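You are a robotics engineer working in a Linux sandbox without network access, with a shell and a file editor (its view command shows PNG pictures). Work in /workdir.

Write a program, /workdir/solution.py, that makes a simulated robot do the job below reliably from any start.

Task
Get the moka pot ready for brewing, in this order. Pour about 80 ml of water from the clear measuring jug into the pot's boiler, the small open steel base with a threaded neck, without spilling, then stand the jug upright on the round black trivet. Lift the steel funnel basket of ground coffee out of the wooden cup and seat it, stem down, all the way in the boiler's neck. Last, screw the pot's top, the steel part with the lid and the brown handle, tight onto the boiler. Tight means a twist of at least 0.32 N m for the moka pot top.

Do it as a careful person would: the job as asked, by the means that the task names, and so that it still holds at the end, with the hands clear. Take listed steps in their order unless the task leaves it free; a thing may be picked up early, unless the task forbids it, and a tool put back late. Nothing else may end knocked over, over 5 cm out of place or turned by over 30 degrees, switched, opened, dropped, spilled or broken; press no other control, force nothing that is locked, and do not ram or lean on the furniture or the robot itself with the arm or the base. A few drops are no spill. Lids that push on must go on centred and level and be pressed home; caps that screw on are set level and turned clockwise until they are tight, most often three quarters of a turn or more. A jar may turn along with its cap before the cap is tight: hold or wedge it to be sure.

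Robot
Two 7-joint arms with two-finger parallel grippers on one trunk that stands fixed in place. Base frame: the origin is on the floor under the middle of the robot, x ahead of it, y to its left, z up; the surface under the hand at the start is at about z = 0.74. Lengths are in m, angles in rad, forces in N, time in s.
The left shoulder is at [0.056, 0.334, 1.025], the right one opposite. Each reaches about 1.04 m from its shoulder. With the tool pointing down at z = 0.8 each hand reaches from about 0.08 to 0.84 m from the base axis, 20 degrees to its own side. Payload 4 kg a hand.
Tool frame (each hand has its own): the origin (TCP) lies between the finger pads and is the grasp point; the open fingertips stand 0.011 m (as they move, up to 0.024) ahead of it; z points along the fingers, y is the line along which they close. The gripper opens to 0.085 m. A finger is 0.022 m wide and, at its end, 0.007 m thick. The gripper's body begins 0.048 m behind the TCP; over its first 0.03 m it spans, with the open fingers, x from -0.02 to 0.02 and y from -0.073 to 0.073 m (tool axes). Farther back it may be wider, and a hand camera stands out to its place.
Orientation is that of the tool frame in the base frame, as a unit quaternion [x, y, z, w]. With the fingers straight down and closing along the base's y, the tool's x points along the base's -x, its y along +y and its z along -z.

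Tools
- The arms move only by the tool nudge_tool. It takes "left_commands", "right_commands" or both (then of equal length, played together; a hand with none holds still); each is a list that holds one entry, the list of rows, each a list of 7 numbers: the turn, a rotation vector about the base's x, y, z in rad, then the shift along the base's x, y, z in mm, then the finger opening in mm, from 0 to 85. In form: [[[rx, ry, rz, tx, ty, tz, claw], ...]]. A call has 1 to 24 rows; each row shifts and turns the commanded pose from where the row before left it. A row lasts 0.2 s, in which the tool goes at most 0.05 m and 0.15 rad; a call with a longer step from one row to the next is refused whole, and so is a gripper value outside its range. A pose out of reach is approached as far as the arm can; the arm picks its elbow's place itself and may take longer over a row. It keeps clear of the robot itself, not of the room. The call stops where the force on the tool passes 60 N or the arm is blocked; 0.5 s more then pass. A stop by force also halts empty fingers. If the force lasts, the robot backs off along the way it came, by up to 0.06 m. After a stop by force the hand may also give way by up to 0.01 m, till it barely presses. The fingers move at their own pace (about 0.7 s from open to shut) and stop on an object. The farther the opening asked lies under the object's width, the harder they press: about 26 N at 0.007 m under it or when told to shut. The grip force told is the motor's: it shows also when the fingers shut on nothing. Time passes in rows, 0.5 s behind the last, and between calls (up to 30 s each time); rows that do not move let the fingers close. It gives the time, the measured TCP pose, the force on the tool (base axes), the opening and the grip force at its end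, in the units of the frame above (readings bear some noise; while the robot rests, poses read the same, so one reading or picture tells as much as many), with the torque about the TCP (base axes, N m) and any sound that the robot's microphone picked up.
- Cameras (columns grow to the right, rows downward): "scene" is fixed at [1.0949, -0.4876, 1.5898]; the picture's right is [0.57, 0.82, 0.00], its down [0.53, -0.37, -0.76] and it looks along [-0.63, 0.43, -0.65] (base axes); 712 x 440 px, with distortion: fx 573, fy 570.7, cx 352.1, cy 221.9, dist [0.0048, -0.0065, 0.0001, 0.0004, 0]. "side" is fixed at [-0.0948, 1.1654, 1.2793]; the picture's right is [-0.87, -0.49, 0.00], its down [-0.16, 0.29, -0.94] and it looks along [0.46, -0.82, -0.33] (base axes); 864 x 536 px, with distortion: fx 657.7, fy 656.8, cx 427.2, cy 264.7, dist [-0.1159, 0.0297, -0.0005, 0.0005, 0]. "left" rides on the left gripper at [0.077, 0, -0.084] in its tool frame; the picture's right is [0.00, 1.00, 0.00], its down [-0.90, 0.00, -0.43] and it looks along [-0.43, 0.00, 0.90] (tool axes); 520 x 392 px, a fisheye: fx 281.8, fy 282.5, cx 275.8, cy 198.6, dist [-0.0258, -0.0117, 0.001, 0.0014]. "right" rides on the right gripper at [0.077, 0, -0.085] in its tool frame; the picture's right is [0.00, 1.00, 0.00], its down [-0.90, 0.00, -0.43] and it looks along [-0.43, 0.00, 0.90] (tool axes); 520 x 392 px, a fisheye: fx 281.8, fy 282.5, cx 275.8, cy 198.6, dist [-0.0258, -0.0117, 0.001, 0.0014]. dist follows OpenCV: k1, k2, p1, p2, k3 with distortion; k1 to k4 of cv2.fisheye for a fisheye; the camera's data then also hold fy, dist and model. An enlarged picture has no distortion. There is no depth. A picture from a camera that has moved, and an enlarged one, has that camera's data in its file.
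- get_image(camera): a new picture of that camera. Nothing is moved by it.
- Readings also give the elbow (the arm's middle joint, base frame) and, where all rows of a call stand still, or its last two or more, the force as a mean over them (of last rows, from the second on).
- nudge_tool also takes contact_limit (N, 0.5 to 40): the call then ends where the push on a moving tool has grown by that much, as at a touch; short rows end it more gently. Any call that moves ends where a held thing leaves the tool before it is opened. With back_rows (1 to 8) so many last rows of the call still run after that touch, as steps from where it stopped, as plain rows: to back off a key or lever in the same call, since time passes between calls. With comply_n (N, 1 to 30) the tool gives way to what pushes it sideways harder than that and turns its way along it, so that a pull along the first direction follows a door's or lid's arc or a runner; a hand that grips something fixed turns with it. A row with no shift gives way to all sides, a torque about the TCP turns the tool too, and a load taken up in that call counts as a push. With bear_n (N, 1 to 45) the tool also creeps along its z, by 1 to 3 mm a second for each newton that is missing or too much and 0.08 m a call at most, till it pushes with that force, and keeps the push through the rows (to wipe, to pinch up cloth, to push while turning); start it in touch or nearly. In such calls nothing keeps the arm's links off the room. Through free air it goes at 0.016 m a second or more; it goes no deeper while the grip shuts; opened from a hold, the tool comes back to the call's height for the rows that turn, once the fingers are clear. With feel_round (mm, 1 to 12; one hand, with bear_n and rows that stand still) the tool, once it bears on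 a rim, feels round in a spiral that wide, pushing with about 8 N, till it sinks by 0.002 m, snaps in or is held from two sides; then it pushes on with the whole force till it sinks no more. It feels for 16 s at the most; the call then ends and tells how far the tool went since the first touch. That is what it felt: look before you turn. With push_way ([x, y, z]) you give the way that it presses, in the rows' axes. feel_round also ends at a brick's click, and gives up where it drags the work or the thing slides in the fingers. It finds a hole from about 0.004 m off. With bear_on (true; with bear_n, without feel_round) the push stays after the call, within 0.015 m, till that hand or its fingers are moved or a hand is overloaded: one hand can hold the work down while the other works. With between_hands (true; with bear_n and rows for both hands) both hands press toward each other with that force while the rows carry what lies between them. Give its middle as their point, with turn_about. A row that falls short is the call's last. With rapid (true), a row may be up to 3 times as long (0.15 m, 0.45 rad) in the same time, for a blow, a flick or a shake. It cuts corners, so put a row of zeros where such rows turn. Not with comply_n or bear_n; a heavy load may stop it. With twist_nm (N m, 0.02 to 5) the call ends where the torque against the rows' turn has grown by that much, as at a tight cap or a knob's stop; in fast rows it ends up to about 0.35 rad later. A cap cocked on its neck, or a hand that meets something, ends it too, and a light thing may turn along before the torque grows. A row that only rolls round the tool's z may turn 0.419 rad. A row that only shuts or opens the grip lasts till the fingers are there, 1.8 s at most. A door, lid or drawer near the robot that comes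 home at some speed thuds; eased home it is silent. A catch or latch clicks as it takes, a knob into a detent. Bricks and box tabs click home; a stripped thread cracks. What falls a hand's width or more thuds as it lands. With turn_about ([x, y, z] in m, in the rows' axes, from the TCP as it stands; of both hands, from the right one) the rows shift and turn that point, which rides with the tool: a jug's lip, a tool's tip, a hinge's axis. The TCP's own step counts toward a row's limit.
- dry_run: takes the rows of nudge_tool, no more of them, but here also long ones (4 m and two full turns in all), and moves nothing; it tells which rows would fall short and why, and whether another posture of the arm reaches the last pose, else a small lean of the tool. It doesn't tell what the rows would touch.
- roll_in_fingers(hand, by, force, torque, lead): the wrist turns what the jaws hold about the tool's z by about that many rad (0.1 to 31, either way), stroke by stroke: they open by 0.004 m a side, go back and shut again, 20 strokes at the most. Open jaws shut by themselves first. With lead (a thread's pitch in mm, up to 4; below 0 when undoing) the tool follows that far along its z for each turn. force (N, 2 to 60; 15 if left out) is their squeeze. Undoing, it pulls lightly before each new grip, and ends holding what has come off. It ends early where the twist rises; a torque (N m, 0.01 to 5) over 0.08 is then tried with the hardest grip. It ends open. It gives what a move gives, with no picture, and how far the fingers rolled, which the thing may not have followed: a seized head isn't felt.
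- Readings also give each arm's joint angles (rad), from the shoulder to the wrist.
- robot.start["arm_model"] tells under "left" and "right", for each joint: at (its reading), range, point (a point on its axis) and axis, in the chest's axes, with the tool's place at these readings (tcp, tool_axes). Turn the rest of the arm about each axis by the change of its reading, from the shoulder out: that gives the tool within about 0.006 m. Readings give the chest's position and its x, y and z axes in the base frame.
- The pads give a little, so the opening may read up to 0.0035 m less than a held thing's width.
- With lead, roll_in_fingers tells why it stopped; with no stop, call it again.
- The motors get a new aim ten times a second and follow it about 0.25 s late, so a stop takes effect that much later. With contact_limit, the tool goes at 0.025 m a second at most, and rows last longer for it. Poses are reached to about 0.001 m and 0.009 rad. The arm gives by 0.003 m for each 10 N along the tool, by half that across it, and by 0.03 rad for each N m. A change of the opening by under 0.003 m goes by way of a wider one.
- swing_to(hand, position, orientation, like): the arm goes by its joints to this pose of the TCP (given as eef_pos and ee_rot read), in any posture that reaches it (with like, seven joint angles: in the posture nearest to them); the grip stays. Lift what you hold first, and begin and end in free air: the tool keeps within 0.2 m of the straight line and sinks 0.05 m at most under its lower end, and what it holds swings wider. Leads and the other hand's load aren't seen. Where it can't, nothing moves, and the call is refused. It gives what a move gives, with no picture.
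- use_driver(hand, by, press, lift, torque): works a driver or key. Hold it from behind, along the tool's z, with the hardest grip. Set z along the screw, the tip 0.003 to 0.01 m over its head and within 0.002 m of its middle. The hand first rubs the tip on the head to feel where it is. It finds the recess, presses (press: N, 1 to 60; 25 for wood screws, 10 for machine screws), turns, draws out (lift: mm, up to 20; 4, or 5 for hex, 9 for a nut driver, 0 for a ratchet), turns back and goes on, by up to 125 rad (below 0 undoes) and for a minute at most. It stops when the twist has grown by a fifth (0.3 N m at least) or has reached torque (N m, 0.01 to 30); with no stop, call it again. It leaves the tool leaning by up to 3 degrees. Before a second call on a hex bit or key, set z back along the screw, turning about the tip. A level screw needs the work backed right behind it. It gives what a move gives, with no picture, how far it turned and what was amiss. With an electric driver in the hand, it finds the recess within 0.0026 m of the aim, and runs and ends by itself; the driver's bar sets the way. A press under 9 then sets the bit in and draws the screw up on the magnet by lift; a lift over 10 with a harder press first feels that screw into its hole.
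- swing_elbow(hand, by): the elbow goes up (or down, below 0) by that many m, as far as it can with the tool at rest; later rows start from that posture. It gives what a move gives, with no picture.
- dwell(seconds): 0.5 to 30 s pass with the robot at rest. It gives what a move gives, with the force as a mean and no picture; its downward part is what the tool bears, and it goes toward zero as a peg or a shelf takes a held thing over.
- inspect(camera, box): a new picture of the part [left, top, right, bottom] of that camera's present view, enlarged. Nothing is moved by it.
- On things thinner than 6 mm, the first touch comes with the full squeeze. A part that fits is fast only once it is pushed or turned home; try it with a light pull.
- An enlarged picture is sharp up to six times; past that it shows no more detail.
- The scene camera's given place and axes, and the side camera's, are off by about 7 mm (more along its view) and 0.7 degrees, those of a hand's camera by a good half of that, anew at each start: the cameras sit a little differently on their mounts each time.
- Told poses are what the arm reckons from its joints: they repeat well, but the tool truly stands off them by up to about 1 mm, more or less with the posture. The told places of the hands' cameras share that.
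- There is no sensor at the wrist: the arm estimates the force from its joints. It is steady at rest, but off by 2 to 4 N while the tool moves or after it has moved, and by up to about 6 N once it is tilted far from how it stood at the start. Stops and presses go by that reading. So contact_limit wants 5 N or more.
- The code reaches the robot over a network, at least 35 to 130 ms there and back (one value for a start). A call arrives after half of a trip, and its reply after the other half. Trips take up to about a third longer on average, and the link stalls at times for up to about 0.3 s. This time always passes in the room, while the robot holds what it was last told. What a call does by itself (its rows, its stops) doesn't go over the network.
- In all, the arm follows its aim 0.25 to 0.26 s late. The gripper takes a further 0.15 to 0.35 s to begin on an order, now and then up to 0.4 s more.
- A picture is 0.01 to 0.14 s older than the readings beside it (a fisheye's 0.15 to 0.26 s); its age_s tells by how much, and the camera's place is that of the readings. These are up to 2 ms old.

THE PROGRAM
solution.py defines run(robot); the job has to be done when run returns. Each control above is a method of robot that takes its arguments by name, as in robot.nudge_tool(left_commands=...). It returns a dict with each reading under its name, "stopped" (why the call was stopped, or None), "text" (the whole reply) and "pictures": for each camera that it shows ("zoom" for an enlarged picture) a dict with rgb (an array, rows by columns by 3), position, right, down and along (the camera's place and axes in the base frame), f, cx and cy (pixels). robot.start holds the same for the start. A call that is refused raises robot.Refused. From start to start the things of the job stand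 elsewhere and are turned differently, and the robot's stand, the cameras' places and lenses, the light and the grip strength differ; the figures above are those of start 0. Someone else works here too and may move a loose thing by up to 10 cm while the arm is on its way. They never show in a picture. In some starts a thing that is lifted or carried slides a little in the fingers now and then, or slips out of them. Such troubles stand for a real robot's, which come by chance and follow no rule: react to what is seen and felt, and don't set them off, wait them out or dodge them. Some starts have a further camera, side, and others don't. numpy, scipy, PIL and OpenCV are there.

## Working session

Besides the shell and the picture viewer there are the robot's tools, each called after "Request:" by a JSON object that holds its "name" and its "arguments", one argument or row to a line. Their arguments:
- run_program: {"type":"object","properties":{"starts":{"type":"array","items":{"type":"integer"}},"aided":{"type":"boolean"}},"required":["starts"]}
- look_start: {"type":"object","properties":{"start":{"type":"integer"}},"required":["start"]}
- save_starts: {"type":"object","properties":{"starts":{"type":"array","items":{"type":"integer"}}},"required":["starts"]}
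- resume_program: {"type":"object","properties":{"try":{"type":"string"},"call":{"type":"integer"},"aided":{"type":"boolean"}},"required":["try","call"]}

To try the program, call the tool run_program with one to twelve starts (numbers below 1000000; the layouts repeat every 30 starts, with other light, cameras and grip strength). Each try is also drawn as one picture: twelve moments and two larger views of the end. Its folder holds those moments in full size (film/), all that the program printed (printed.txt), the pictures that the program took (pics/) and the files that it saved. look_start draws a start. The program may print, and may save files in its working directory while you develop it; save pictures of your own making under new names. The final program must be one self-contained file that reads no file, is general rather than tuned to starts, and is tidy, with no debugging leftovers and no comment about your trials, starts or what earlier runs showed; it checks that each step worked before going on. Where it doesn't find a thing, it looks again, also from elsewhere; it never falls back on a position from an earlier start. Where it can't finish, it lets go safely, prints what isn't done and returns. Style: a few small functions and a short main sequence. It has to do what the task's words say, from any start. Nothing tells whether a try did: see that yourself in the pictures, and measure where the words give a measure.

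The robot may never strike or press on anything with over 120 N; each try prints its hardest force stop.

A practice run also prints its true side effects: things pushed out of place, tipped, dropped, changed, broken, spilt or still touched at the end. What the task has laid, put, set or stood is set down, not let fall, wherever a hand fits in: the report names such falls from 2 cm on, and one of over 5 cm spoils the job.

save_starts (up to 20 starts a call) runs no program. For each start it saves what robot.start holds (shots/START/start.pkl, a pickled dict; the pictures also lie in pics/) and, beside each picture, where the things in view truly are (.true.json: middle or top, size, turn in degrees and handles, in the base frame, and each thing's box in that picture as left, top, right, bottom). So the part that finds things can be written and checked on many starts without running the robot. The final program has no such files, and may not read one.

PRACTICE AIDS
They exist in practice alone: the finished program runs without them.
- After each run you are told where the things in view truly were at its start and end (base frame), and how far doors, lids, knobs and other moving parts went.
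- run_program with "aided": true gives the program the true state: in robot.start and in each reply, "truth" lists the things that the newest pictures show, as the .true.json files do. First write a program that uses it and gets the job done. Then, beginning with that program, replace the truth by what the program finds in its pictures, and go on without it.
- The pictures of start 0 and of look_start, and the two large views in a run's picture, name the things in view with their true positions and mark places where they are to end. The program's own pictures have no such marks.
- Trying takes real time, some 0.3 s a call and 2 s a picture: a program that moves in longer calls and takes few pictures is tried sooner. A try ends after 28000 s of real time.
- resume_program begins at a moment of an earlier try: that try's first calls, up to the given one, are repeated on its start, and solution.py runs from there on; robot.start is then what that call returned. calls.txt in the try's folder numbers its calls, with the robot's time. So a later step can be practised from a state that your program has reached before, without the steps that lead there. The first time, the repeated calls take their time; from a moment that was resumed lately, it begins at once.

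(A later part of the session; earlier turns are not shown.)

```bash
cd /workdir; cat > dev/summ.py <<'E'
import pickle, json, glob, sys, numpy as np
for s in range(int(sys.argv[1]),int(sys.argv[2])):
    try: d=pickle.load(open(f'shots/{s}/start.pkl','rb'))
    except: continue
    T={}
    for f in glob.glob(f'shots/{s}/pics/*.true.json'):
        for t in json.load(open(f))['things']:
            if 'centre' in t: T[t['name']]=t
    out=f'{s:2d} {len(d["pictures"])} '
    for n in ['measuring jug','moka boiler','trivet','coffee funnel basket','moka pot top']:
        t=T.get(n)
        out+=' | '+('None' if t is None else f"{t['centre'][0]:.3f} {t['centre'][1]:.3f} {t['yaw']:.0f}").ljust(18)
    print(out, np.round(d['pictures']['scene']['position'],2))
E
python3 dev/summ.py 20 40
cat > dev/mont.py <<'E'
import sys, cv2, numpy as np
def mont(files, cols, out, w=None):
    ims=[cv2.imread(f) for f in files]
    if w: ims=[cv2.resize(i,(w,int(i.shape[0]*w/i.shape[1])),interpolation=cv2.INTER_AREA if w<i.shape[1] else cv2.INTER_CUBIC) for i in ims]
    H=max(i.shape[0] for i in ims); W=max(i.shape[1] for i in ims)
    rows=(len(ims)+cols-1)//cols
    M=np.zeros((rows*H,cols*W,3),np.uint8)
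    for k,i in enumerate(ims):
        M[k//cols*H:k//cols*H+i.shape[0],k%cols*W:k%cols*W+i.shape[1]]=i
    cv2.imwrite(out,M)
if __name__=='__main__':
    mont(sys.argv[4:],int(sys.argv[2]),sys.argv[1],int(sys.argv[3]) or None)
E
python3 dev/mont.py dev/m1.png 3 620 shots/{1,2,3,4,5,6,7,8,10}/pics/000_scene.png
```

```text
20 4  | 0.412 -0.278 -10   | 0.417 -0.015 -4    | 0.350 0.446 -87    | 0.792 0.104 -33    | 0.580 -0.131 -90   [ 0.82 -0.54  1.59]
21 4  | 0.363 -0.308 8     | 0.368 -0.063 41    | 0.430 0.327 173    | 0.792 0.054 -33    | 0.580 -0.181 -90   [ 1.04 -0.38  1.56]
22 4  | 0.378 -0.390 44    | 0.345 0.198 145    | 0.442 0.459 -114   | 0.792 0.154 -33    | 0.580 -0.081 -90   [ 0.67 -0.63  1.73]
23 4  | 0.464 -0.444 -80   | 0.393 0.040 152    | 0.478 0.334 126    | 0.842 0.104 -33    | 0.630 -0.131 -90   [ 1.01 -0.37  1.72]
24 4  | 0.360 -0.204 160   | 0.438 0.153 -120   | 0.419 0.334 131    | 0.792 0.104 -33    | 0.580 -0.131 -90   [ 0.85 -0.78  1.83]
25 4  | 0.391 -0.459 -22   | 0.440 -0.111 -13   | 0.441 0.154 -77    | 0.792 0.054 -33    | 0.580 -0.181 -90   [ 0.97 -0.35  1.67]
26 4  | 0.390 -0.363 177   | 0.302 0.103 -14    | 0.398 0.481 74     | 0.742 0.154 -33    | 0.530 -0.081 -90   [0.85 0.54 1.69]
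27 4  | 0.431 -0.354 43    | 0.385 -0.104 28    | 0.428 0.199 108    | 0.792 0.154 -33    | 0.580 -0.081 -90   [ 0.98 -0.37  1.61]
28 4  | 0.408 -0.451 -141  | 0.421 0.184 13     | 0.406 0.442 -91    | 0.792 0.104 -33    | 0.580 -0.131 -90   [ 0.23 -0.74  1.63]
29 4  | 0.434 -0.223 22    | 0.367 0.195 -160   | None               | 0.842 0.154 -33    | 0.630 -0.081 -90   [ 0.89 -0.7   1.92]
30 4  | 0.476 -0.356 -166  | 0.452 0.239 167    | 0.507 0.438 145    | 0.842 0.104 -33    | 0.630 -0.131 -90   [ 0.77 -0.75  1.51]
31 4  | 0.396 -0.369 -100  | 0.350 -0.203 118   | None               | 0.792 0.054 -33    | 0.580 -0.181 -90   [0.86 0.55 1.62]
32 4  | 0.444 -0.148 -172  | 0.535 0.122 -100   | 0.393 0.114 -93    | 0.842 0.104 -33    | 0.630 -0.131 -90   [ 0.66 -0.68  1.43]
33 4  | 0.355 -0.287 -89   | 0.393 0.151 -171   | 0.296 0.363 -95    | 0.742 0.154 -33    | 0.530 -0.081 -90   [0.87 0.36 1.72]
34 4  | 0.378 -0.146 170   | 0.320 0.078 41     | 0.317 0.404 149    | 0.742 0.104 -33    | 0.530 -0.131 -90   [0.28 0.72 1.58]
35 4  | 0.320 -0.549 177   | 0.428 0.003 -12    | 0.362 0.470 -165   | 0.742 0.054 -33    | 0.530 -0.181 -90   [ 0.19 -1.24  1.65]
36 4  | 0.409 -0.455 -24   | 0.379 -0.085 106   | 0.418 0.170 85     | 0.792 0.104 -33    | 0.580 -0.131 -90   [ 1.02 -0.66  1.46]
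37 4  | 0.375 -0.312 -68   | 0.316 -0.030 18    | None               | 0.792 0.054 -33    | 0.580 -0.181 -90   [ 0.58 -0.66  1.56]
38 4  | 0.366 -0.209 141   | 0.307 -0.035 -111  | 0.352 0.290 34     | 0.742 0.154 -33    | 0.530 -0.081 -90   [ 0.91 -0.45  1.46]
39 4  | 0.354 -0.185 147   | 0.357 -0.005 69    | 0.402 0.214 62     | 0.792 0.054 -33    | 0.580 -0.181 -90   [0.87 0.3  1.64]
```

View /workdir/dev/m1.png

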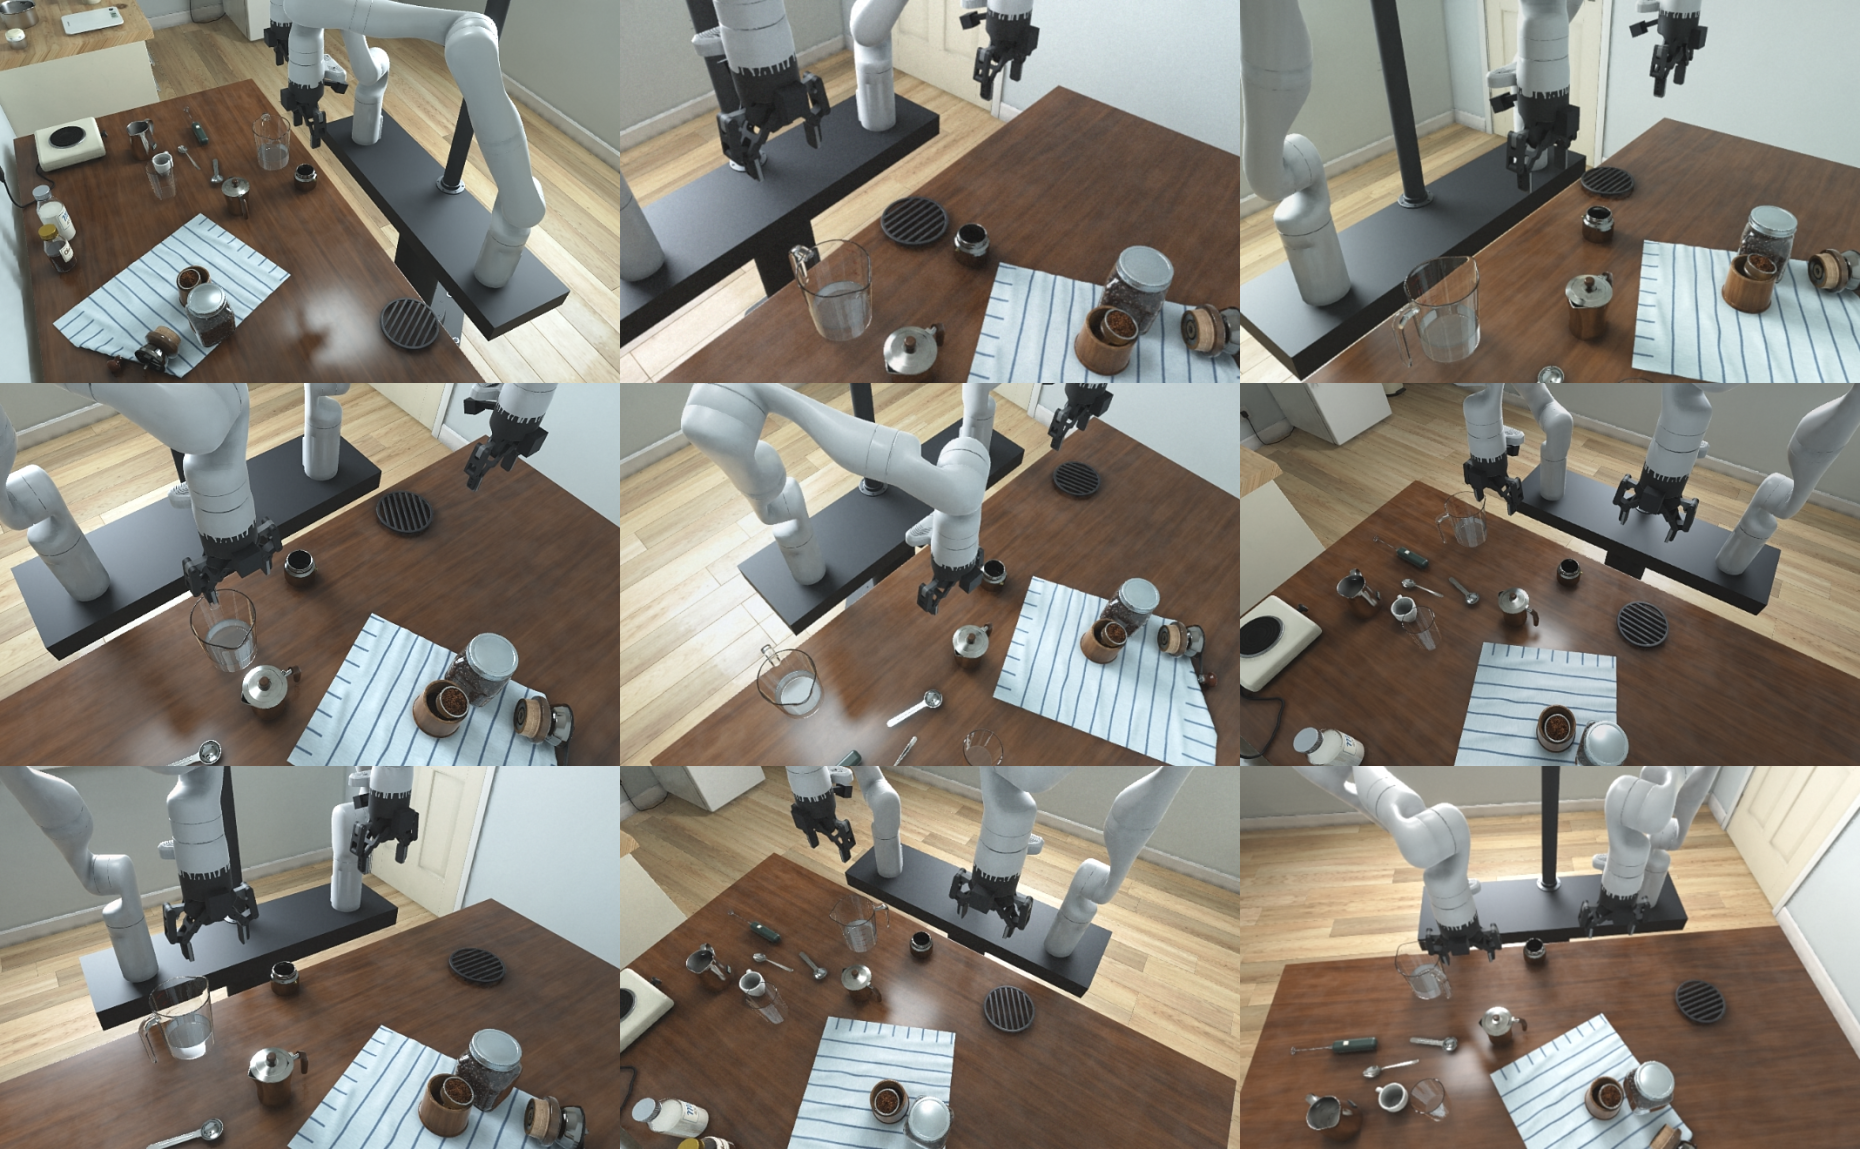

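```bash
cd /workdir; cat > dev/base.py <<'E'
import math, time, pickle
import numpy as np, cv2
from scipy.spatial.transform import Rotation as Rot

def down(yaw=0.0):
    return Rot.from_euler('z',yaw)*Rot.from_quat([0,1,0,0])

class Bot:
    def __init__(s, robot):
        s.r=robot; s.last=robot.start
        s.grip={h:min(85.0,robot.start[h+'_grip_width']*1000) for h in ('left','right')}
    def call(s,name,**k):
        t=time.time()
        out=getattr(s.r,name)(**k)
        if 'left_eef_pos' in out: s.last=out
        return out
    def pose(s,h):
        return np.array(s.last[h+'_eef_pos']), Rot.from_quat(s.last[h+'_ee_rot'])
    def rows(s,h,p,R,step=0.04,turn=0.13):
        p0,R0=s.pose(h)
        d=np.array(p)-p0; w=(R*R0.inv()).as_rotvec()
        n=max(1,int(math.ceil(max(np.linalg.norm(d)/step,np.linalg.norm(w)/turn))))
        return [[*(w/n),*(d/n*1000),s.grip[h]] for _ in range(n)]
    def go(s,h,p,R,step=0.04,turn=0.13,**k):
        rows=s.rows(h,p,R,step,turn)
        for i in range(0,len(rows),24):
            o=s.call('nudge_tool',**{h+'_commands':[[[float(x) for x in r] for r in rows[i:i+24]]]},**k)
            if o['stopped']: print('STOPPED',o['stopped']); break
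        return o
    def claw(s,h,mm):
        s.grip[h]=mm
        return s.call('nudge_tool',**{h+'_commands':[[[0,0,0,0,0,0,mm]]]})
def truth(o,name):
    for t in o.get('truth',[]):
        if t['name']==name and 'centre' in t: return t
E
cat dev/base.py > solution.py; cat >> solution.py <<'E'
def look(b,h,target,dist,yaw,pitch):
    # camera looks at target from dist, tool tilted by pitch
    R=Rot.from_euler('z',yaw)*Rot.from_euler('y',pitch)*down()
    al=R.apply([-0.43,0,0.90]); cam=np.array(target)-al*dist
    p=cam-R.apply([0.077,0,-0.084])
    return b.go(h,p,R)
def run(robot):
    b=Bot(robot)
    print([x for x in dir(robot) if not x.startswith('_')])
    print(type(robot.start.get('truth')), str(robot.start.get('truth'))[:300])
    t=time.time()
    o=look(b,'left',[0.455,0.238,0.79],0.22,0,0.44)
    print(time.time()-t, list(o.keys()), list(o['pictures'].keys())); print(o['text'])
    o=robot.get_image(camera='left'); print(o['text'])
    o=robot.inspect(camera='left',box=[206,139,346,259]); print(o['text'], {k:(v.shape if k=='rgb' else v) for k,v in o['pictures']['zoom'].items()})
    look(b,'left',[0.455,0.238,0.78],0.22,0,-0.5)
    o=robot.inspect(camera='left',box=[206,139,346,259])
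    b.go('left',[0.6,0.2,1.05],down())
    look(b,'left',[0.835,0.104,0.81],0.25,0,0.0)
    o=robot.get_image(camera='left')
    o=robot.inspect(camera='left',box=[196,129,356,269])
    look(b,'left',[0.835,0.104,0.81],0.25,0,-0.7)
    o=robot.inspect(camera='left',box=[196,129,356,269])
    b.go('left',[0.5,0.3,1.05],down())
    look(b,'right',[0.63,-0.14,0.80],0.28,0,-0.7)
    o=robot.inspect(camera='right',box=[196,129,356,269])
    look(b,'right',[0.63,-0.14,0.80],0.28,0,0.44)
    o=robot.inspect(camera='right',box=[196,129,356,269])
    look(b,'right',[0.476,-0.356,0.82],0.33,0,0.44)
    o=robot.inspect(camera='right',box=[176,109,376,289])
    o=robot.inspect(camera='side',box=[470,180,590,280])
    o=robot.inspect(camera='scene',box=[130,290,280,430])
    o=robot.inspect(camera='side',box=[380,295,460,375])
    o=robot.inspect(camera='side',box=[390,210,470,290])
E
```

```text
(no output)
```

Request:
{"name": "run_program", "arguments": {
  "starts": [0],
  "aided": true
}}

```text
start 0: the program ran to its end; ended at 26 s after 22 calls; force stops 0; side effects: none; picture: runs/003_start0/film.png
truly, at the start (base frame, m): measuring jug middle [0.476, -0.356, 0.812], turned -166.0 degrees; moka boiler middle [0.452, 0.239, 0.771], turned 167.0 degrees; trivet top [0.507, 0.438, 0.754], turned 145.0 degrees; coffee funnel basket middle [0.842, 0.104, 0.8], turned -33.0 degrees; moka boiler neck top [0.455, 0.238, 0.746], turned -66.0 degrees; moka pot lid middle [0.63, -0.15, 0.836], turned to -0.0 degrees (shut 0.0, open 112.0); moka pot top middle [0.63, -0.131, 0.787], turned -90.0 degrees; trivet middle [0.507, 0.438, 0.747], turned 145.0 degrees; steel measuring spoon middle [0.637, -0.333, 0.743], turned 75.0 degrees; jar lid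 middle [0.831, 0.208, 0.863], turned 8.0 degrees
truly, at the end (base frame, m): measuring jug middle [0.476, -0.356, 0.812], turned -166.0 degrees; moka boiler middle [0.452, 0.239, 0.771], turned 167.0 degrees; trivet top [0.507, 0.438, 0.754], turned 145.0 degrees; coffee funnel basket middle [0.842, 0.104, 0.8], turned -33.0 degrees; moka boiler neck top [0.455, 0.238, 0.746], turned -66.0 degrees; moka pot lid middle [0.63, -0.15, 0.836], turned to -0.0 degrees (shut 0.0, open 112.0); steel measuring spoon middle [0.637, -0.333, 0.743], turned 75.0 degrees; trivet middle [0.507, 0.438, 0.747], turned 145.0 degrees; moka pot top middle [0.63, -0.131, 0.787], turned -90.0 degrees; battery milk frother middle [0.625, -0.549, 0.753], turned -90.0 degrees; teaspoon middle [0.695, -0.44, 0.747], turned -80.0 degrees; jar lid middle [0.831, 0.208, 0.863], turned 8.0 degrees; espresso cup middle [0.78, -0.42, 0.768], turned -120.0 degrees; tall tumbler middle [0.81, -0.31, 0.798], turned -90.0 degrees; coffee bean jar middle [0.831, 0.208, 0.805], turned 8.0 degrees; steel milk jug middle [0.81, -0.55, 0.795], turned -130.0 degrees
truly, parts that move: moka pot lid turns from 0 (shut) to 112 (open) degrees: -0 at the start, -0 to -0 on the way, -0 at the end; mill crank turns from 0 (shut) to 360 (open) degrees: -0 at the start, -0 to -0 on the way, -0 at the end; frother switch slides from 0 (shut) to 8 (open) mm: 0 at the start, 0 to 0 on the way, 0 at the end
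['Refused', 'start']
<class 'list'> [{'name': 'measuring jug', 'centre': [0.476, -0.356, 0.812], 'size': [0.173, 0.12, 0.145], 'yaw': -166.0, 'tilt': 0, 'foot_top_z': [0.74, 0.885], 'handles': [[0.398, -0.375, 0.82]]}, {'name': 'moka boiler', 'centre': [0.452, 0.239, 0.771], 'size': [0.08, 0.073, 0.063], 'yaw': 167.0, 'tilt': 0, 'foot
1.6039457321166992 ['stopped', 'text', 'clock', 'left_eef_pos', 'left_ee_rot', 'left_wrist_force', 'left_ft_torque', 'left_grip_width', 'left_gripper_force', 'left_joint angles', 'left_elbow', 'right_eef_pos', 'right_ee_rot', 'right_wrist_force', 'right_ft_torque', 'right_grip_width', 'right_gripper_force', 'right_joint angles', 'right_elbow', "left joints allow a turn about the tool's z of", 'chest position', 'chest axes', 'truth', 'pictures'] []
clock: 1.8
left_eef_pos: [0.4871, 0.2378, 0.8994]
left_ee_rot: [0.0, 0.976, -0.001, -0.217]
left_wrist_force: [-2.1, -1.4, -0.8]
left_ft_torque: [0.14, -0.34, -0.05]
left_grip_width: 0.0851
left_gripper_force: 0.0
left_joint angles: [-0.309, 1.011, -1.056, 1.285, 0.576, 1.649, 2.436]
left_elbow: [0.3939, 0.4461, 1.2529]
right_eef_pos: [0.4514, -0.0846, 1.0342]
right_ee_rot: [0.0, 1.0, 0.0, 0.0]
right_wrist_force: [-0.1, 0.7, 0.3]
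right_ft_torque: [-0.21, 0.04, -0.2]
right_grip_width: 0.0851
right_gripper_force: 0.1
right_joint angles: [0.255, 0.422, -0.463, 1.408, 0.188, 1.354, 2.419]
right_elbow: [0.2261, -0.2928, 1.4101]
left joints allow a turn about the tool's z of: [0.873, -6.283]
chest position: [0.0, -0.0, 1.025]
chest axes: [[1.0, -0.0001, 0.0], [0.0001, 1.0, 0.0], [0.0, 0.0, 1.0]]
taken
3.57 times; it has an f, cx and cy of its own {'position': array([0.4542, 0.2385, 1.0092]), 'right': array([ 8.0e-04,  1.0e+00, -1.8e-03]), 'down': array([ 1.0e+00, -8.0e-04,  6.5e-03]), 'along': array([ 0.0065, -0.0019, -1.    ]), 'f': 1005.5, 'cx': 258.8, 'cy': 258.3, 'age_s': 0.238, 'rgb': (520, 520, 3)}
```

```bash
cd /workdir; ls -R runs/003_start0 | head -80; cat runs/003_start0/calls.txt | cut -c1-200
```

```text
runs/003_start0:
calls.txt
film
film.png
pics
printed.txt
solution.py

runs/003_start0/film:
00_0s.png
01_0s.png
02_6s.png
03_6s.png
04_12s.png
05_12s.png
06_17s.png
07_17s.png
08_24s.png
09_24s.png
10_26s.png
11_26s.png

runs/003_start0/pics:
000_left.json
000_left.png
000_right.json
000_right.png
000_scene.json
000_scene.png
000_side.json
000_side.png
002_left.json
002_left.png
003_zoom.json
003_zoom.png
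006_zoom.json
006_zoom.png
010_left.json
010_left.png
011_zoom.json
011_zoom.png
013_zoom.json
013_zoom.png
017_zoom.json
017_zoom.png
020_zoom.json
020_zoom.png
022_zoom.json
022_zoom.png
023_zoom.json
023_zoom.png
024_zoom.json
024_zoom.png
025_zoom.json
025_zoom.png
026_zoom.json
026_zoom.png
1 1.8 s nudge_tool
2 1.9 s get_image
3 2.0 s inspect
4 6.1 s nudge_tool
5 6.2 s inspect
6 8.6 s nudge_tool
7 11.5 s nudge_tool
8 11.7 s get_image
9 11.8 s inspect
10 14.2 s nudge_tool
11 14.3 s inspect
12 16.8 s nudge_tool
13 19.6 s nudge_tool
14 19.7 s inspect
15 23.5 s nudge_tool
16 23.6 s inspect
17 25.9 s nudge_tool
18 26.0 s inspect
19 26.1 s inspect
20 26.2 s inspect
21 26.3 s inspect
22 26.4 s inspect
```

```bash
cd /workdir; P=runs/003_start0/pics; python3 dev/mont.py dev/m1.png 3 620 $P/003_zoom.png $P/006_zoom.png $P/011_zoom.png $P/013_zoom.png $P/017_zoom.png $P/020_zoom.png; python3 dev/mont.py dev/m2.png 3 620 $P/022_zoom.png $P/023_zoom.png $P/024_zoom.png $P/025_zoom.png $P/026_zoom.png $P/010_left.png
```

```text
(no output)
```

View /workdir/dev/m1.png

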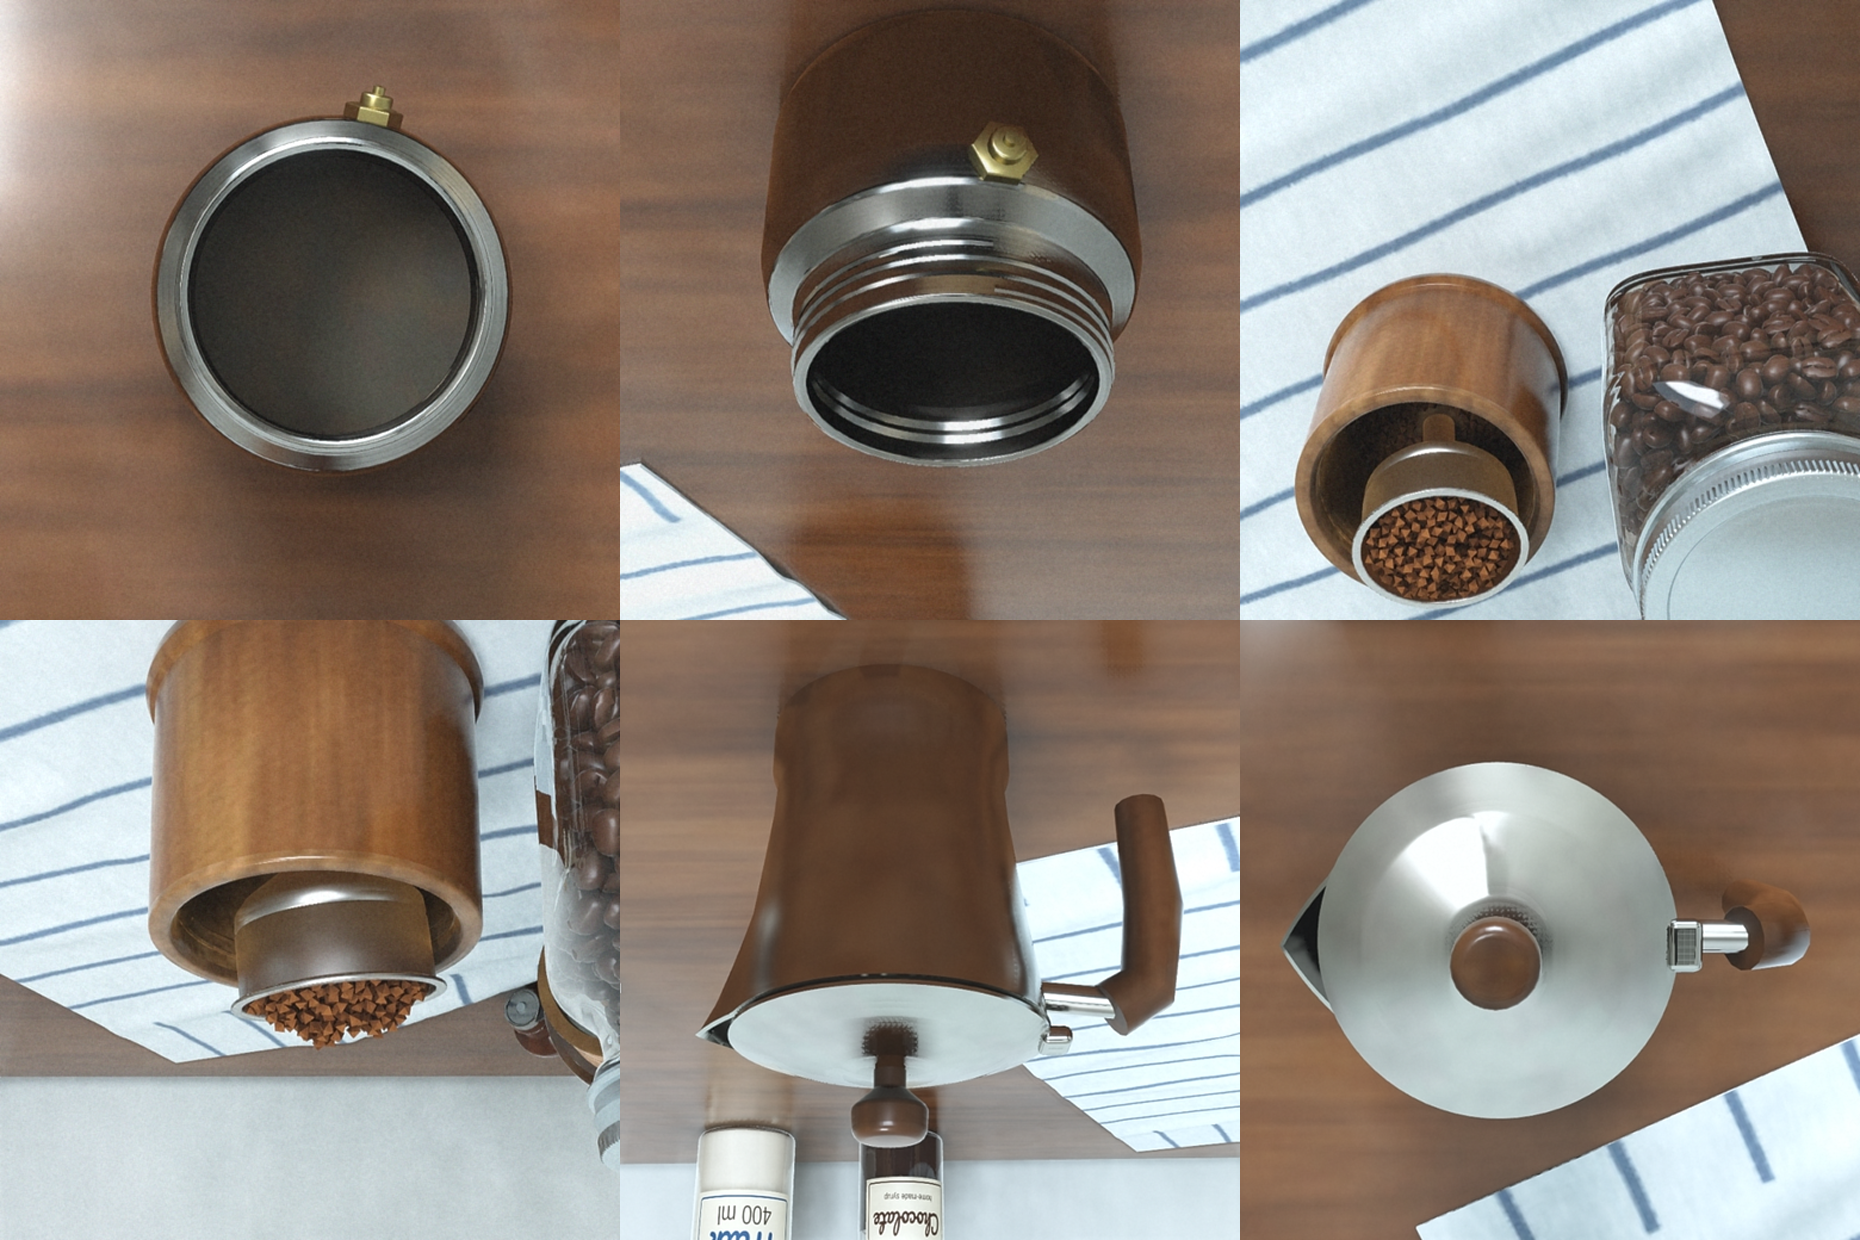

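View /workdir/dev/m2.png

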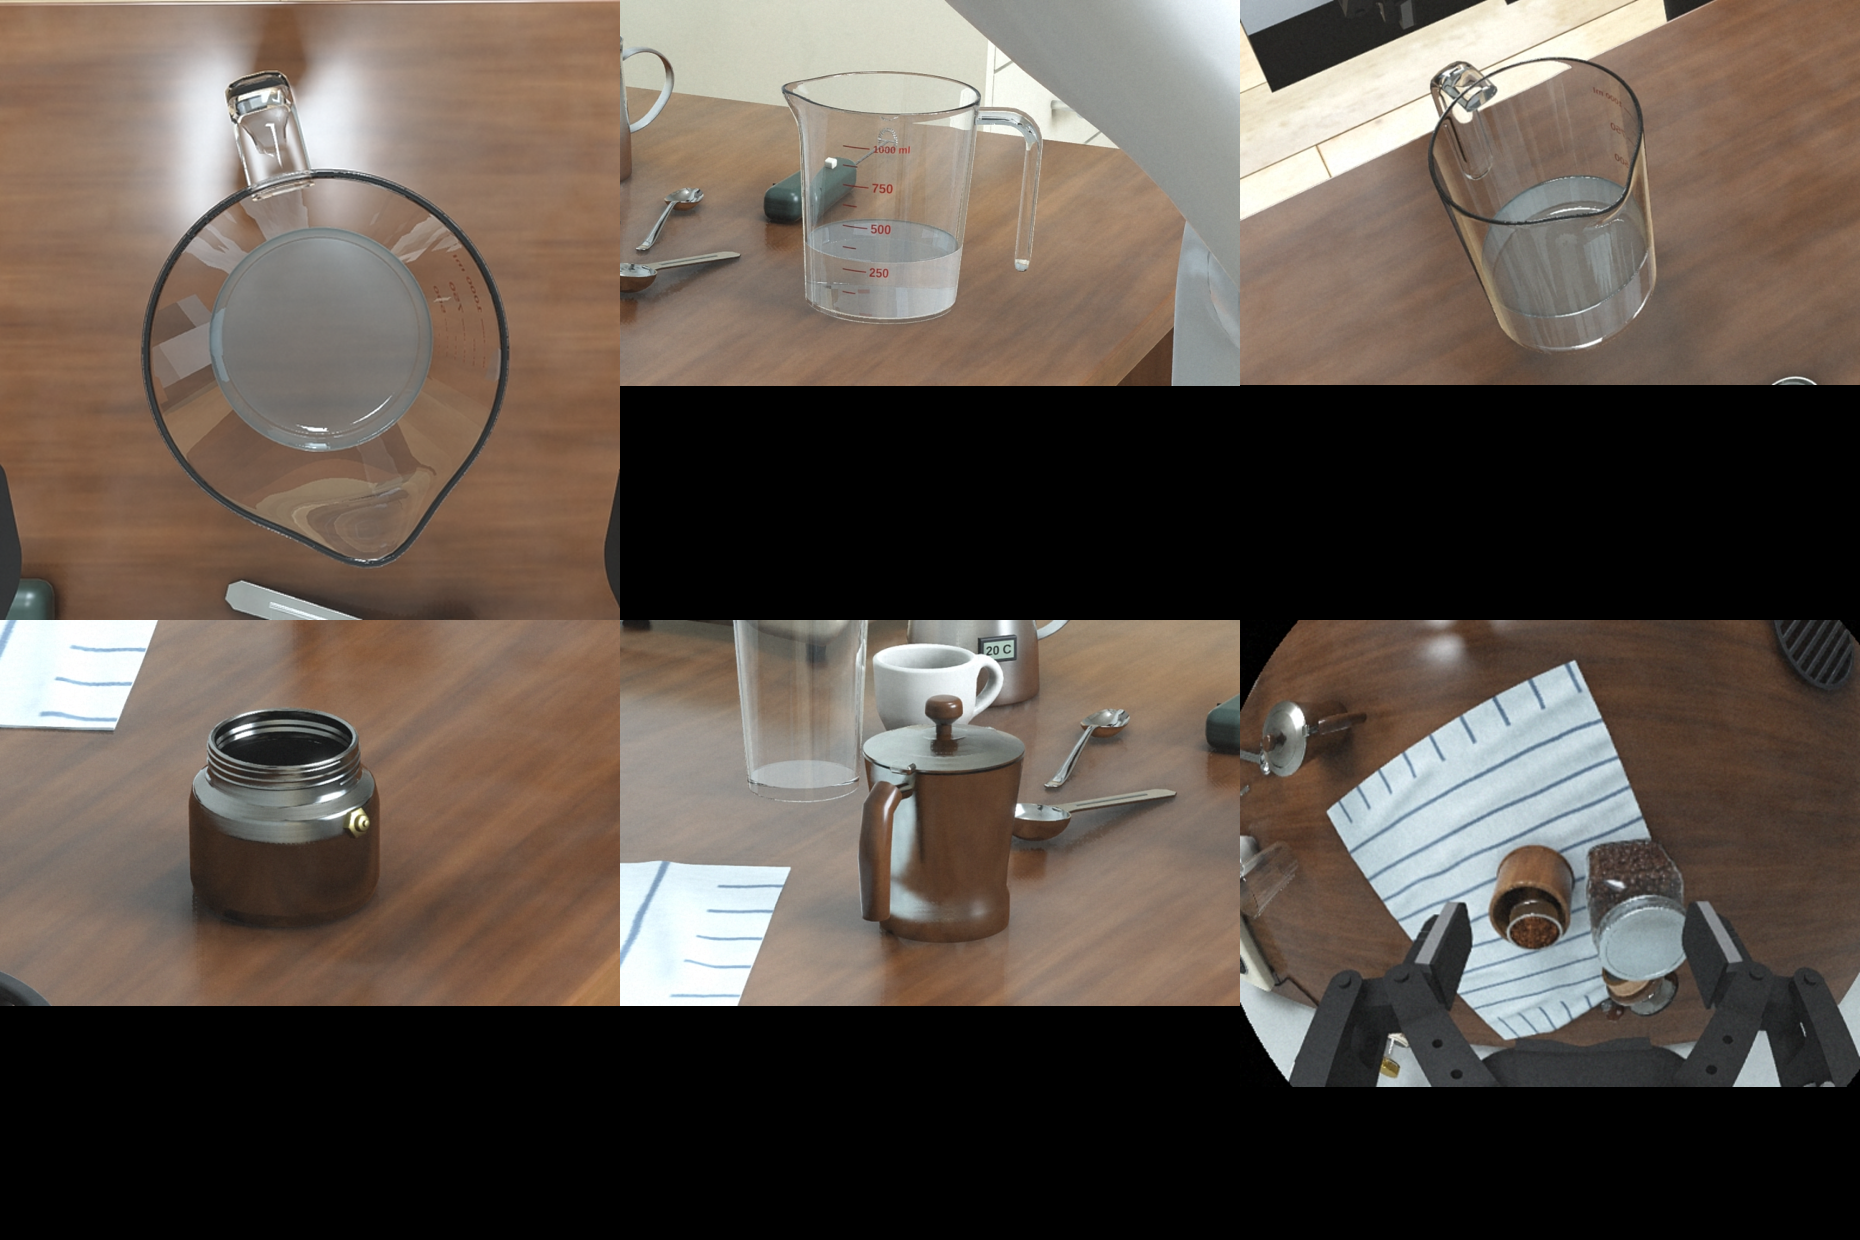

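```bash
cd /workdir; cat > dev/geo.py <<'E'
import json, cv2, numpy as np
from scipy.spatial.transform import Rotation as Rot
def load(path):
    c=json.load(open(path[:-4]+'.json'))
    for k in ('position','right','down','along'): c[k]=np.array(c[k],float)
    c['rgb']=cv2.imread(path)[:,:,::-1].copy()
    return c
def axes(c):
    M=np.array([c['right'],c['down'],c['along']]); u,_,v=np.linalg.svd(M); return u@v
def project(c,P):
    q=(np.asarray(P,float)-c['position'])@axes(c).T
    x,y,z=q[...,0],q[...,1],q[...,2]
    m=c.get('model')
    if m=='fisheye':
        r=np.hypot(x,y)+1e-12; t=np.arctan2(r,z); k=c['dist']; t2=t*t
        s=t*(1+t2*(k[0]+t2*(k[1]+t2*(k[2]+t2*k[3]))))/r
        a,b=x*s,y*s
    else:
        a,b=x/z,y/z
        if m=='radial':
            k1,k2,p1,p2,k3=c['dist']; r2=a*a+b*b; s=1+r2*(k1+r2*(k2+r2*k3))
            a,b=a*s+2*p1*a*b+p2*(r2+2*a*a), b*s+p1*(r2+2*b*b)+2*p2*a*b
    return np.stack([c['cx']+c['f']*a,c['cy']+c.get('fy',c['f'])*b],-1)
def rect(c,o,ex,ey,xr,yr,res,grid=0.01):
    xs=np.arange(xr[0],xr[1],res); ys=np.arange(yr[1],yr[0],-res)
    P=np.array(o)+xs[None,:,None]*np.array(ex)+ys[:,None,None]*np.array(ey)
    uv=project(c,P).astype(np.float32)
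    im=cv2.remap(c['rgb'],uv[...,0],uv[...,1],cv2.INTER_CUBIC)[:,:,::-1].copy()
    if grid:
        ov=im.copy()
        for x in np.arange(np.ceil(xr[0]/grid),xr[1]/grid)*grid:
            u=int(round((x-xr[0])/res)); cv2.line(ov,(u,0),(u,im.shape[0]),(0,255,0),1); cv2.putText(im,f'{x*1000:.0f}',(u+2,12),0,0.4,(0,255,255),1); cv2.putText(ov,f'{x*1000:.0f}',(u+2,12),0,0.4,(0,255,255),1)
        for y in np.arange(np.ceil(yr[0]/grid),yr[1]/grid)*grid:
            v=int(round((yr[1]-y)/res)); cv2.line(ov,(0,v),(im.shape[1],v),(0,255,0),1); cv2.putText(im,f'{y*1000:.0f}',(2,v-2),0,0.4,(0,255,255),1); cv2.putText(ov,f'{y*1000:.0f}',(2,v-2),0,0.4,(0,255,255),1)
        im=cv2.addWeighted(im,0.7,ov,0.3,0)
    return im
E
cat dev/base.py > solution.py; cat >> solution.py <<'E'
def campose(target,dist,yaw,off):
    # camera axis off rad from straight down, heading yaw
    R=Rot.from_euler('z',yaw)*Rot.from_euler('y',0.445-off)*down()
    al=R.apply([-0.43,0,0.90]); cam=np.array(target)-al*dist
    return cam-R.apply([0.077,0,-0.084]),R
def shoot(b,h,target,size,tag):
    import json
    pic=b.r.start['pictures'][h]
    p,R=b.pose(h)
    cam=p+R.apply([0.077,0,-0.084]); q=R.inv().apply(np.array(target)-cam)
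    x,y,z=q@[0,1,0],q@[-0.9025,0,-0.4307],q@[-0.4307,0,0.9025]
    r=math.hypot(x,y)+1e-9; t=math.atan2(r,z); u=pic['cx']+pic['f']*t*x/r; v=pic['cy']+pic['f']*t*y/r
    w=pic['f']*size/np.linalg.norm(q)
    o=b.r.inspect(camera=h,box=[max(0,int(u-w)),max(0,int(v-w)),min(519,int(u+w)),min(391,int(v+w))])
    print(tag,h,np.round(p,4).tolist(),np.round(R.as_quat(),4).tolist(),o['pictures']['zoom']['rgb'].shape)
def view(b,h,target,dist,yaw,off,size,tag):
    b.go(h,*campose(target,dist,yaw,off)); b.call('dwell',seconds=0.5); shoot(b,h,target,size,tag)
def run(robot):
    b=Bot(robot)
    B=[0.455,0.238,0.803]
    b.go('left',[0.35,0.6,1.1],down())
    for yaw,off,d in [(0,0,0.2),(1.5,0,0.2),(2.6,0.3,0.22),(1.2,0.6,0.25),(0,0.5,0.2),(-1.2,0.0,0.3)]:
        view(b,'right',B if 0 else [0.63,-0.15,0.834],d+0.03,yaw,off,0.085,'top')
    b.go('right',[0.45,-0.15,1.1],down())
    J=[0.476,-0.356,0.82]
    view(b,'right',J,0.35,0.24,0,0.11,'jugtop')
    b.go('right',[0.45,-0.5,1.1],down(1.0))
    view(b,'right',J,0.3,1.815,1.3,0.11,'jugside')
    view(b,'right',J,0.3,1.815,0.8,0.11,'jugside')
    b.go('right',[0.45,-0.4,1.1],down(0.5))
    view(b,'right',J,0.28,0.244,0.9,0.11,'jugback')
    b.go('right',[0.4,-0.2,1.1],down(0.))
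    view(b,'right',[0.63,-0.14,0.80],0.25,0,1.35,0.08,'topside')
    b.go('right',[0.35,-0.2,1.1],down(0.))
    b.go('right',[0.35,-0.5,1.1],down(0.))
    b.go('left',[0.4,0.3,1.1],down())
    for yaw,off,d in [(0,0,0.2),(-1.5,0,0.2),(-2.6,0.3,0.22),(-1.2,0.6,0.25),(0,0.5,0.2),(0.7,0.0,0.3)]:
        view(b,'left',B,d,yaw,off,0.05,'boiler')
    b.go('left',[0.4,0.3,1.0],down(-0.7))
    view(b,'left',[0.455,0.238,0.775],0.22,-1.5,1.3,0.05,'boilerside')
    b.go('left',[0.5,0.3,1.05],down(-0.5))
    b.go('left',[0.6,0.15,1.05],down(0))
    F=[0.84,0.104,0.81]
    view(b,'left',F,0.22,-0.1,1.35,0.07,'funnel')
    view(b,'left',F,0.22,-0.3,0.8,0.07,'funnel')
    view(b,'left',F,0.22,0.5,0.9,0.07,'funnel')
    b.go('left',[0.5,0.2,1.05],down(0))
    o=robot.inspect(camera='side',box=[330,0,480,200])
E
```

```text
(no output)
```

Request:
{"name": "run_program", "arguments": {
  "starts": [0],
  "aided": true
}}

```text
start 0: the program ran to its end; ended at 95 s after 76 calls; force stops 0; side effects: none; picture: runs/004_start0/film.png
truly, at the start (base frame, m): measuring jug middle [0.476, -0.356, 0.812], turned -166.0 degrees; moka boiler middle [0.452, 0.239, 0.771], turned 167.0 degrees; trivet top [0.507, 0.438, 0.754], turned 145.0 degrees; coffee funnel basket middle [0.842, 0.104, 0.8], turned -33.0 degrees; moka boiler neck top [0.455, 0.238, 0.746], turned -66.0 degrees; moka pot lid middle [0.63, -0.15, 0.836], turned to -0.0 degrees (shut 0.0, open 112.0); moka pot top middle [0.63, -0.131, 0.787], turned -90.0 degrees; trivet middle [0.507, 0.438, 0.747], turned 145.0 degrees; steel measuring spoon middle [0.637, -0.333, 0.743], turned 75.0 degrees; jar lid middle [0.831, 0.208, 0.863], turned 8.0 degrees
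truly, at the end (base frame, m): measuring jug middle [0.476, -0.356, 0.812], turned -166.0 degrees; moka boiler middle [0.452, 0.239, 0.771], turned 167.0 degrees; trivet top [0.507, 0.438, 0.754], turned 145.0 degrees; coffee funnel basket middle [0.842, 0.104, 0.8], turned -33.0 degrees; moka boiler neck top [0.455, 0.238, 0.746], turned -66.0 degrees; jar lid middle [0.831, 0.208, 0.863], turned 8.0 degrees; trivet middle [0.507, 0.438, 0.747], turned 145.0 degrees; coffee bean jar middle [0.831, 0.208, 0.805], turned 8.0 degrees; moka pot lid middle [0.63, -0.15, 0.836], turned to -0.0 degrees (shut 0.0, open 112.0); frother switch middle [0.625, -0.56, 0.769], slid to 0.0 (shut 0.0, open 0.008); battery milk frother middle [0.625, -0.549, 0.753], turned -90.0 degrees; moka pot top middle [0.63, -0.131, 0.787], turned -90.0 degrees
truly, parts that move: moka pot lid turns from 0 (shut) to 112 (open) degrees: -0 at the start, -0 to -0 on the way, -0 at the end; frother switch slides from 0 (shut) to 8 (open) mm: 0 at the start, 0 to 0 on the way, 0 at the end; frother whisk turns from 0 (shut) to 360 (open) degrees: -0 at the start, -0 to -0 on the way, -0 at the end; mill crank turns from 0 (shut) to 360 (open) degrees: -0 at the start, -0 to -0 on the way, -0 at the end
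top right [0.6193, -0.1371, 0.9722] [0.001, 0.9863, 0.004, -0.165] (520, 520, 3)
top right [0.6194, -0.137, 0.971] [-0.057, 0.9851, -0.006, -0.162] (520, 520, 3)
top right [0.6197, -0.139, 0.9709] [-0.1821, 0.9715, -0.014, -0.1511] (520, 520, 3)
top right [0.6105, -0.182, 0.9834] [-0.4069, 0.9128, 0.02, -0.028] (520, 520, 3)
top right [0.6014, -0.1493, 0.9552] [-0.001, 0.9996, -0.001, 0.029] (520, 520, 3)
top right [0.642, -0.181, 1.0545] [0.5518, 0.8038, 0.125, -0.1839] (520, 520, 3)
jugtop right [0.5075, -0.3469, 1.0603] [-0.1149, 0.9685, -0.028, -0.2189] (520, 520, 3)
jugside right [0.4965, -0.3942, 1.0494] [-0.268, 0.955, 0.016, -0.126] (520, 520, 3)
jugside right [0.4957, -0.3949, 1.0475] [-0.277, 0.9531, 0.02, -0.12] (520, 520, 3)
jugback right [0.3669, -0.3838, 0.9523] [-0.119, 0.9671, 0.03, 0.223] (520, 520, 3)
topside right [0.5013, -0.1407, 0.8633] [0.0, 0.9003, 0.002, 0.4352] (520, 520, 3)
boiler left [0.4881, 0.2379, 0.8931] [-0.002, 0.9755, 0.0, -0.2199] (520, 520, 3)
boiler left [0.4565, 0.2053, 0.8932] [0.6409, 0.7349, 0.148, -0.165] (520, 520, 3)
boiler left [0.4558, 0.2045, 0.8928] [0.6461, 0.7311, 0.15, -0.16] (520, 520, 3)
boiler left [0.4358, 0.2872, 0.938] [0.5652, 0.8213, -0.045, 0.063] (520, 520, 3)
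boiler left [0.4409, 0.2379, 0.8981] [-0.001, 0.9996, -0.002, 0.027] (520, 520, 3)
boiler left [0.4807, 0.2596, 0.9931] [-0.3349, 0.9168, -0.073, -0.205] (520, 520, 3)
boilerside left [0.4288, 0.3212, 0.9005] [0.5323, 0.8055, -0.1791, 0.1891] (520, 520, 3)
funnel left [0.7404, 0.115, 0.8669] [0.044, 0.8985, -0.022, 0.4362] (520, 520, 3)
funnel left [0.786, 0.1207, 0.9107] [0.147, 0.9728, -0.028, 0.177] (520, 520, 3)
funnel left [0.7826, 0.0724, 0.9045] [-0.24, 0.9441, 0.056, 0.219] (520, 520, 3)
```

```bash
cd /workdir; ls runs/004_start0/pics/*.png | xargs -n1 basename | tr '\n' ' '; python3 dev/mont.py dev/m1.png 6 310 runs/004_start0/pics/*zoom.png
```

```text
000_left.png 000_right.png 000_scene.png 000_side.png 005_zoom.png 008_zoom.png 012_zoom.png 015_zoom.png 019_zoom.png 022_zoom.png 027_zoom.png 032_zoom.png 035_zoom.png 040_zoom.png 045_zoom.png 053_zoom.png 056_zoom.png 060_zoom.png 063_zoom.png 067_zoom.png 070_zoom.png 075_zoom.png 082_zoom.png 085_zoom.png 089_zoom.png 091_zoom.png 
```

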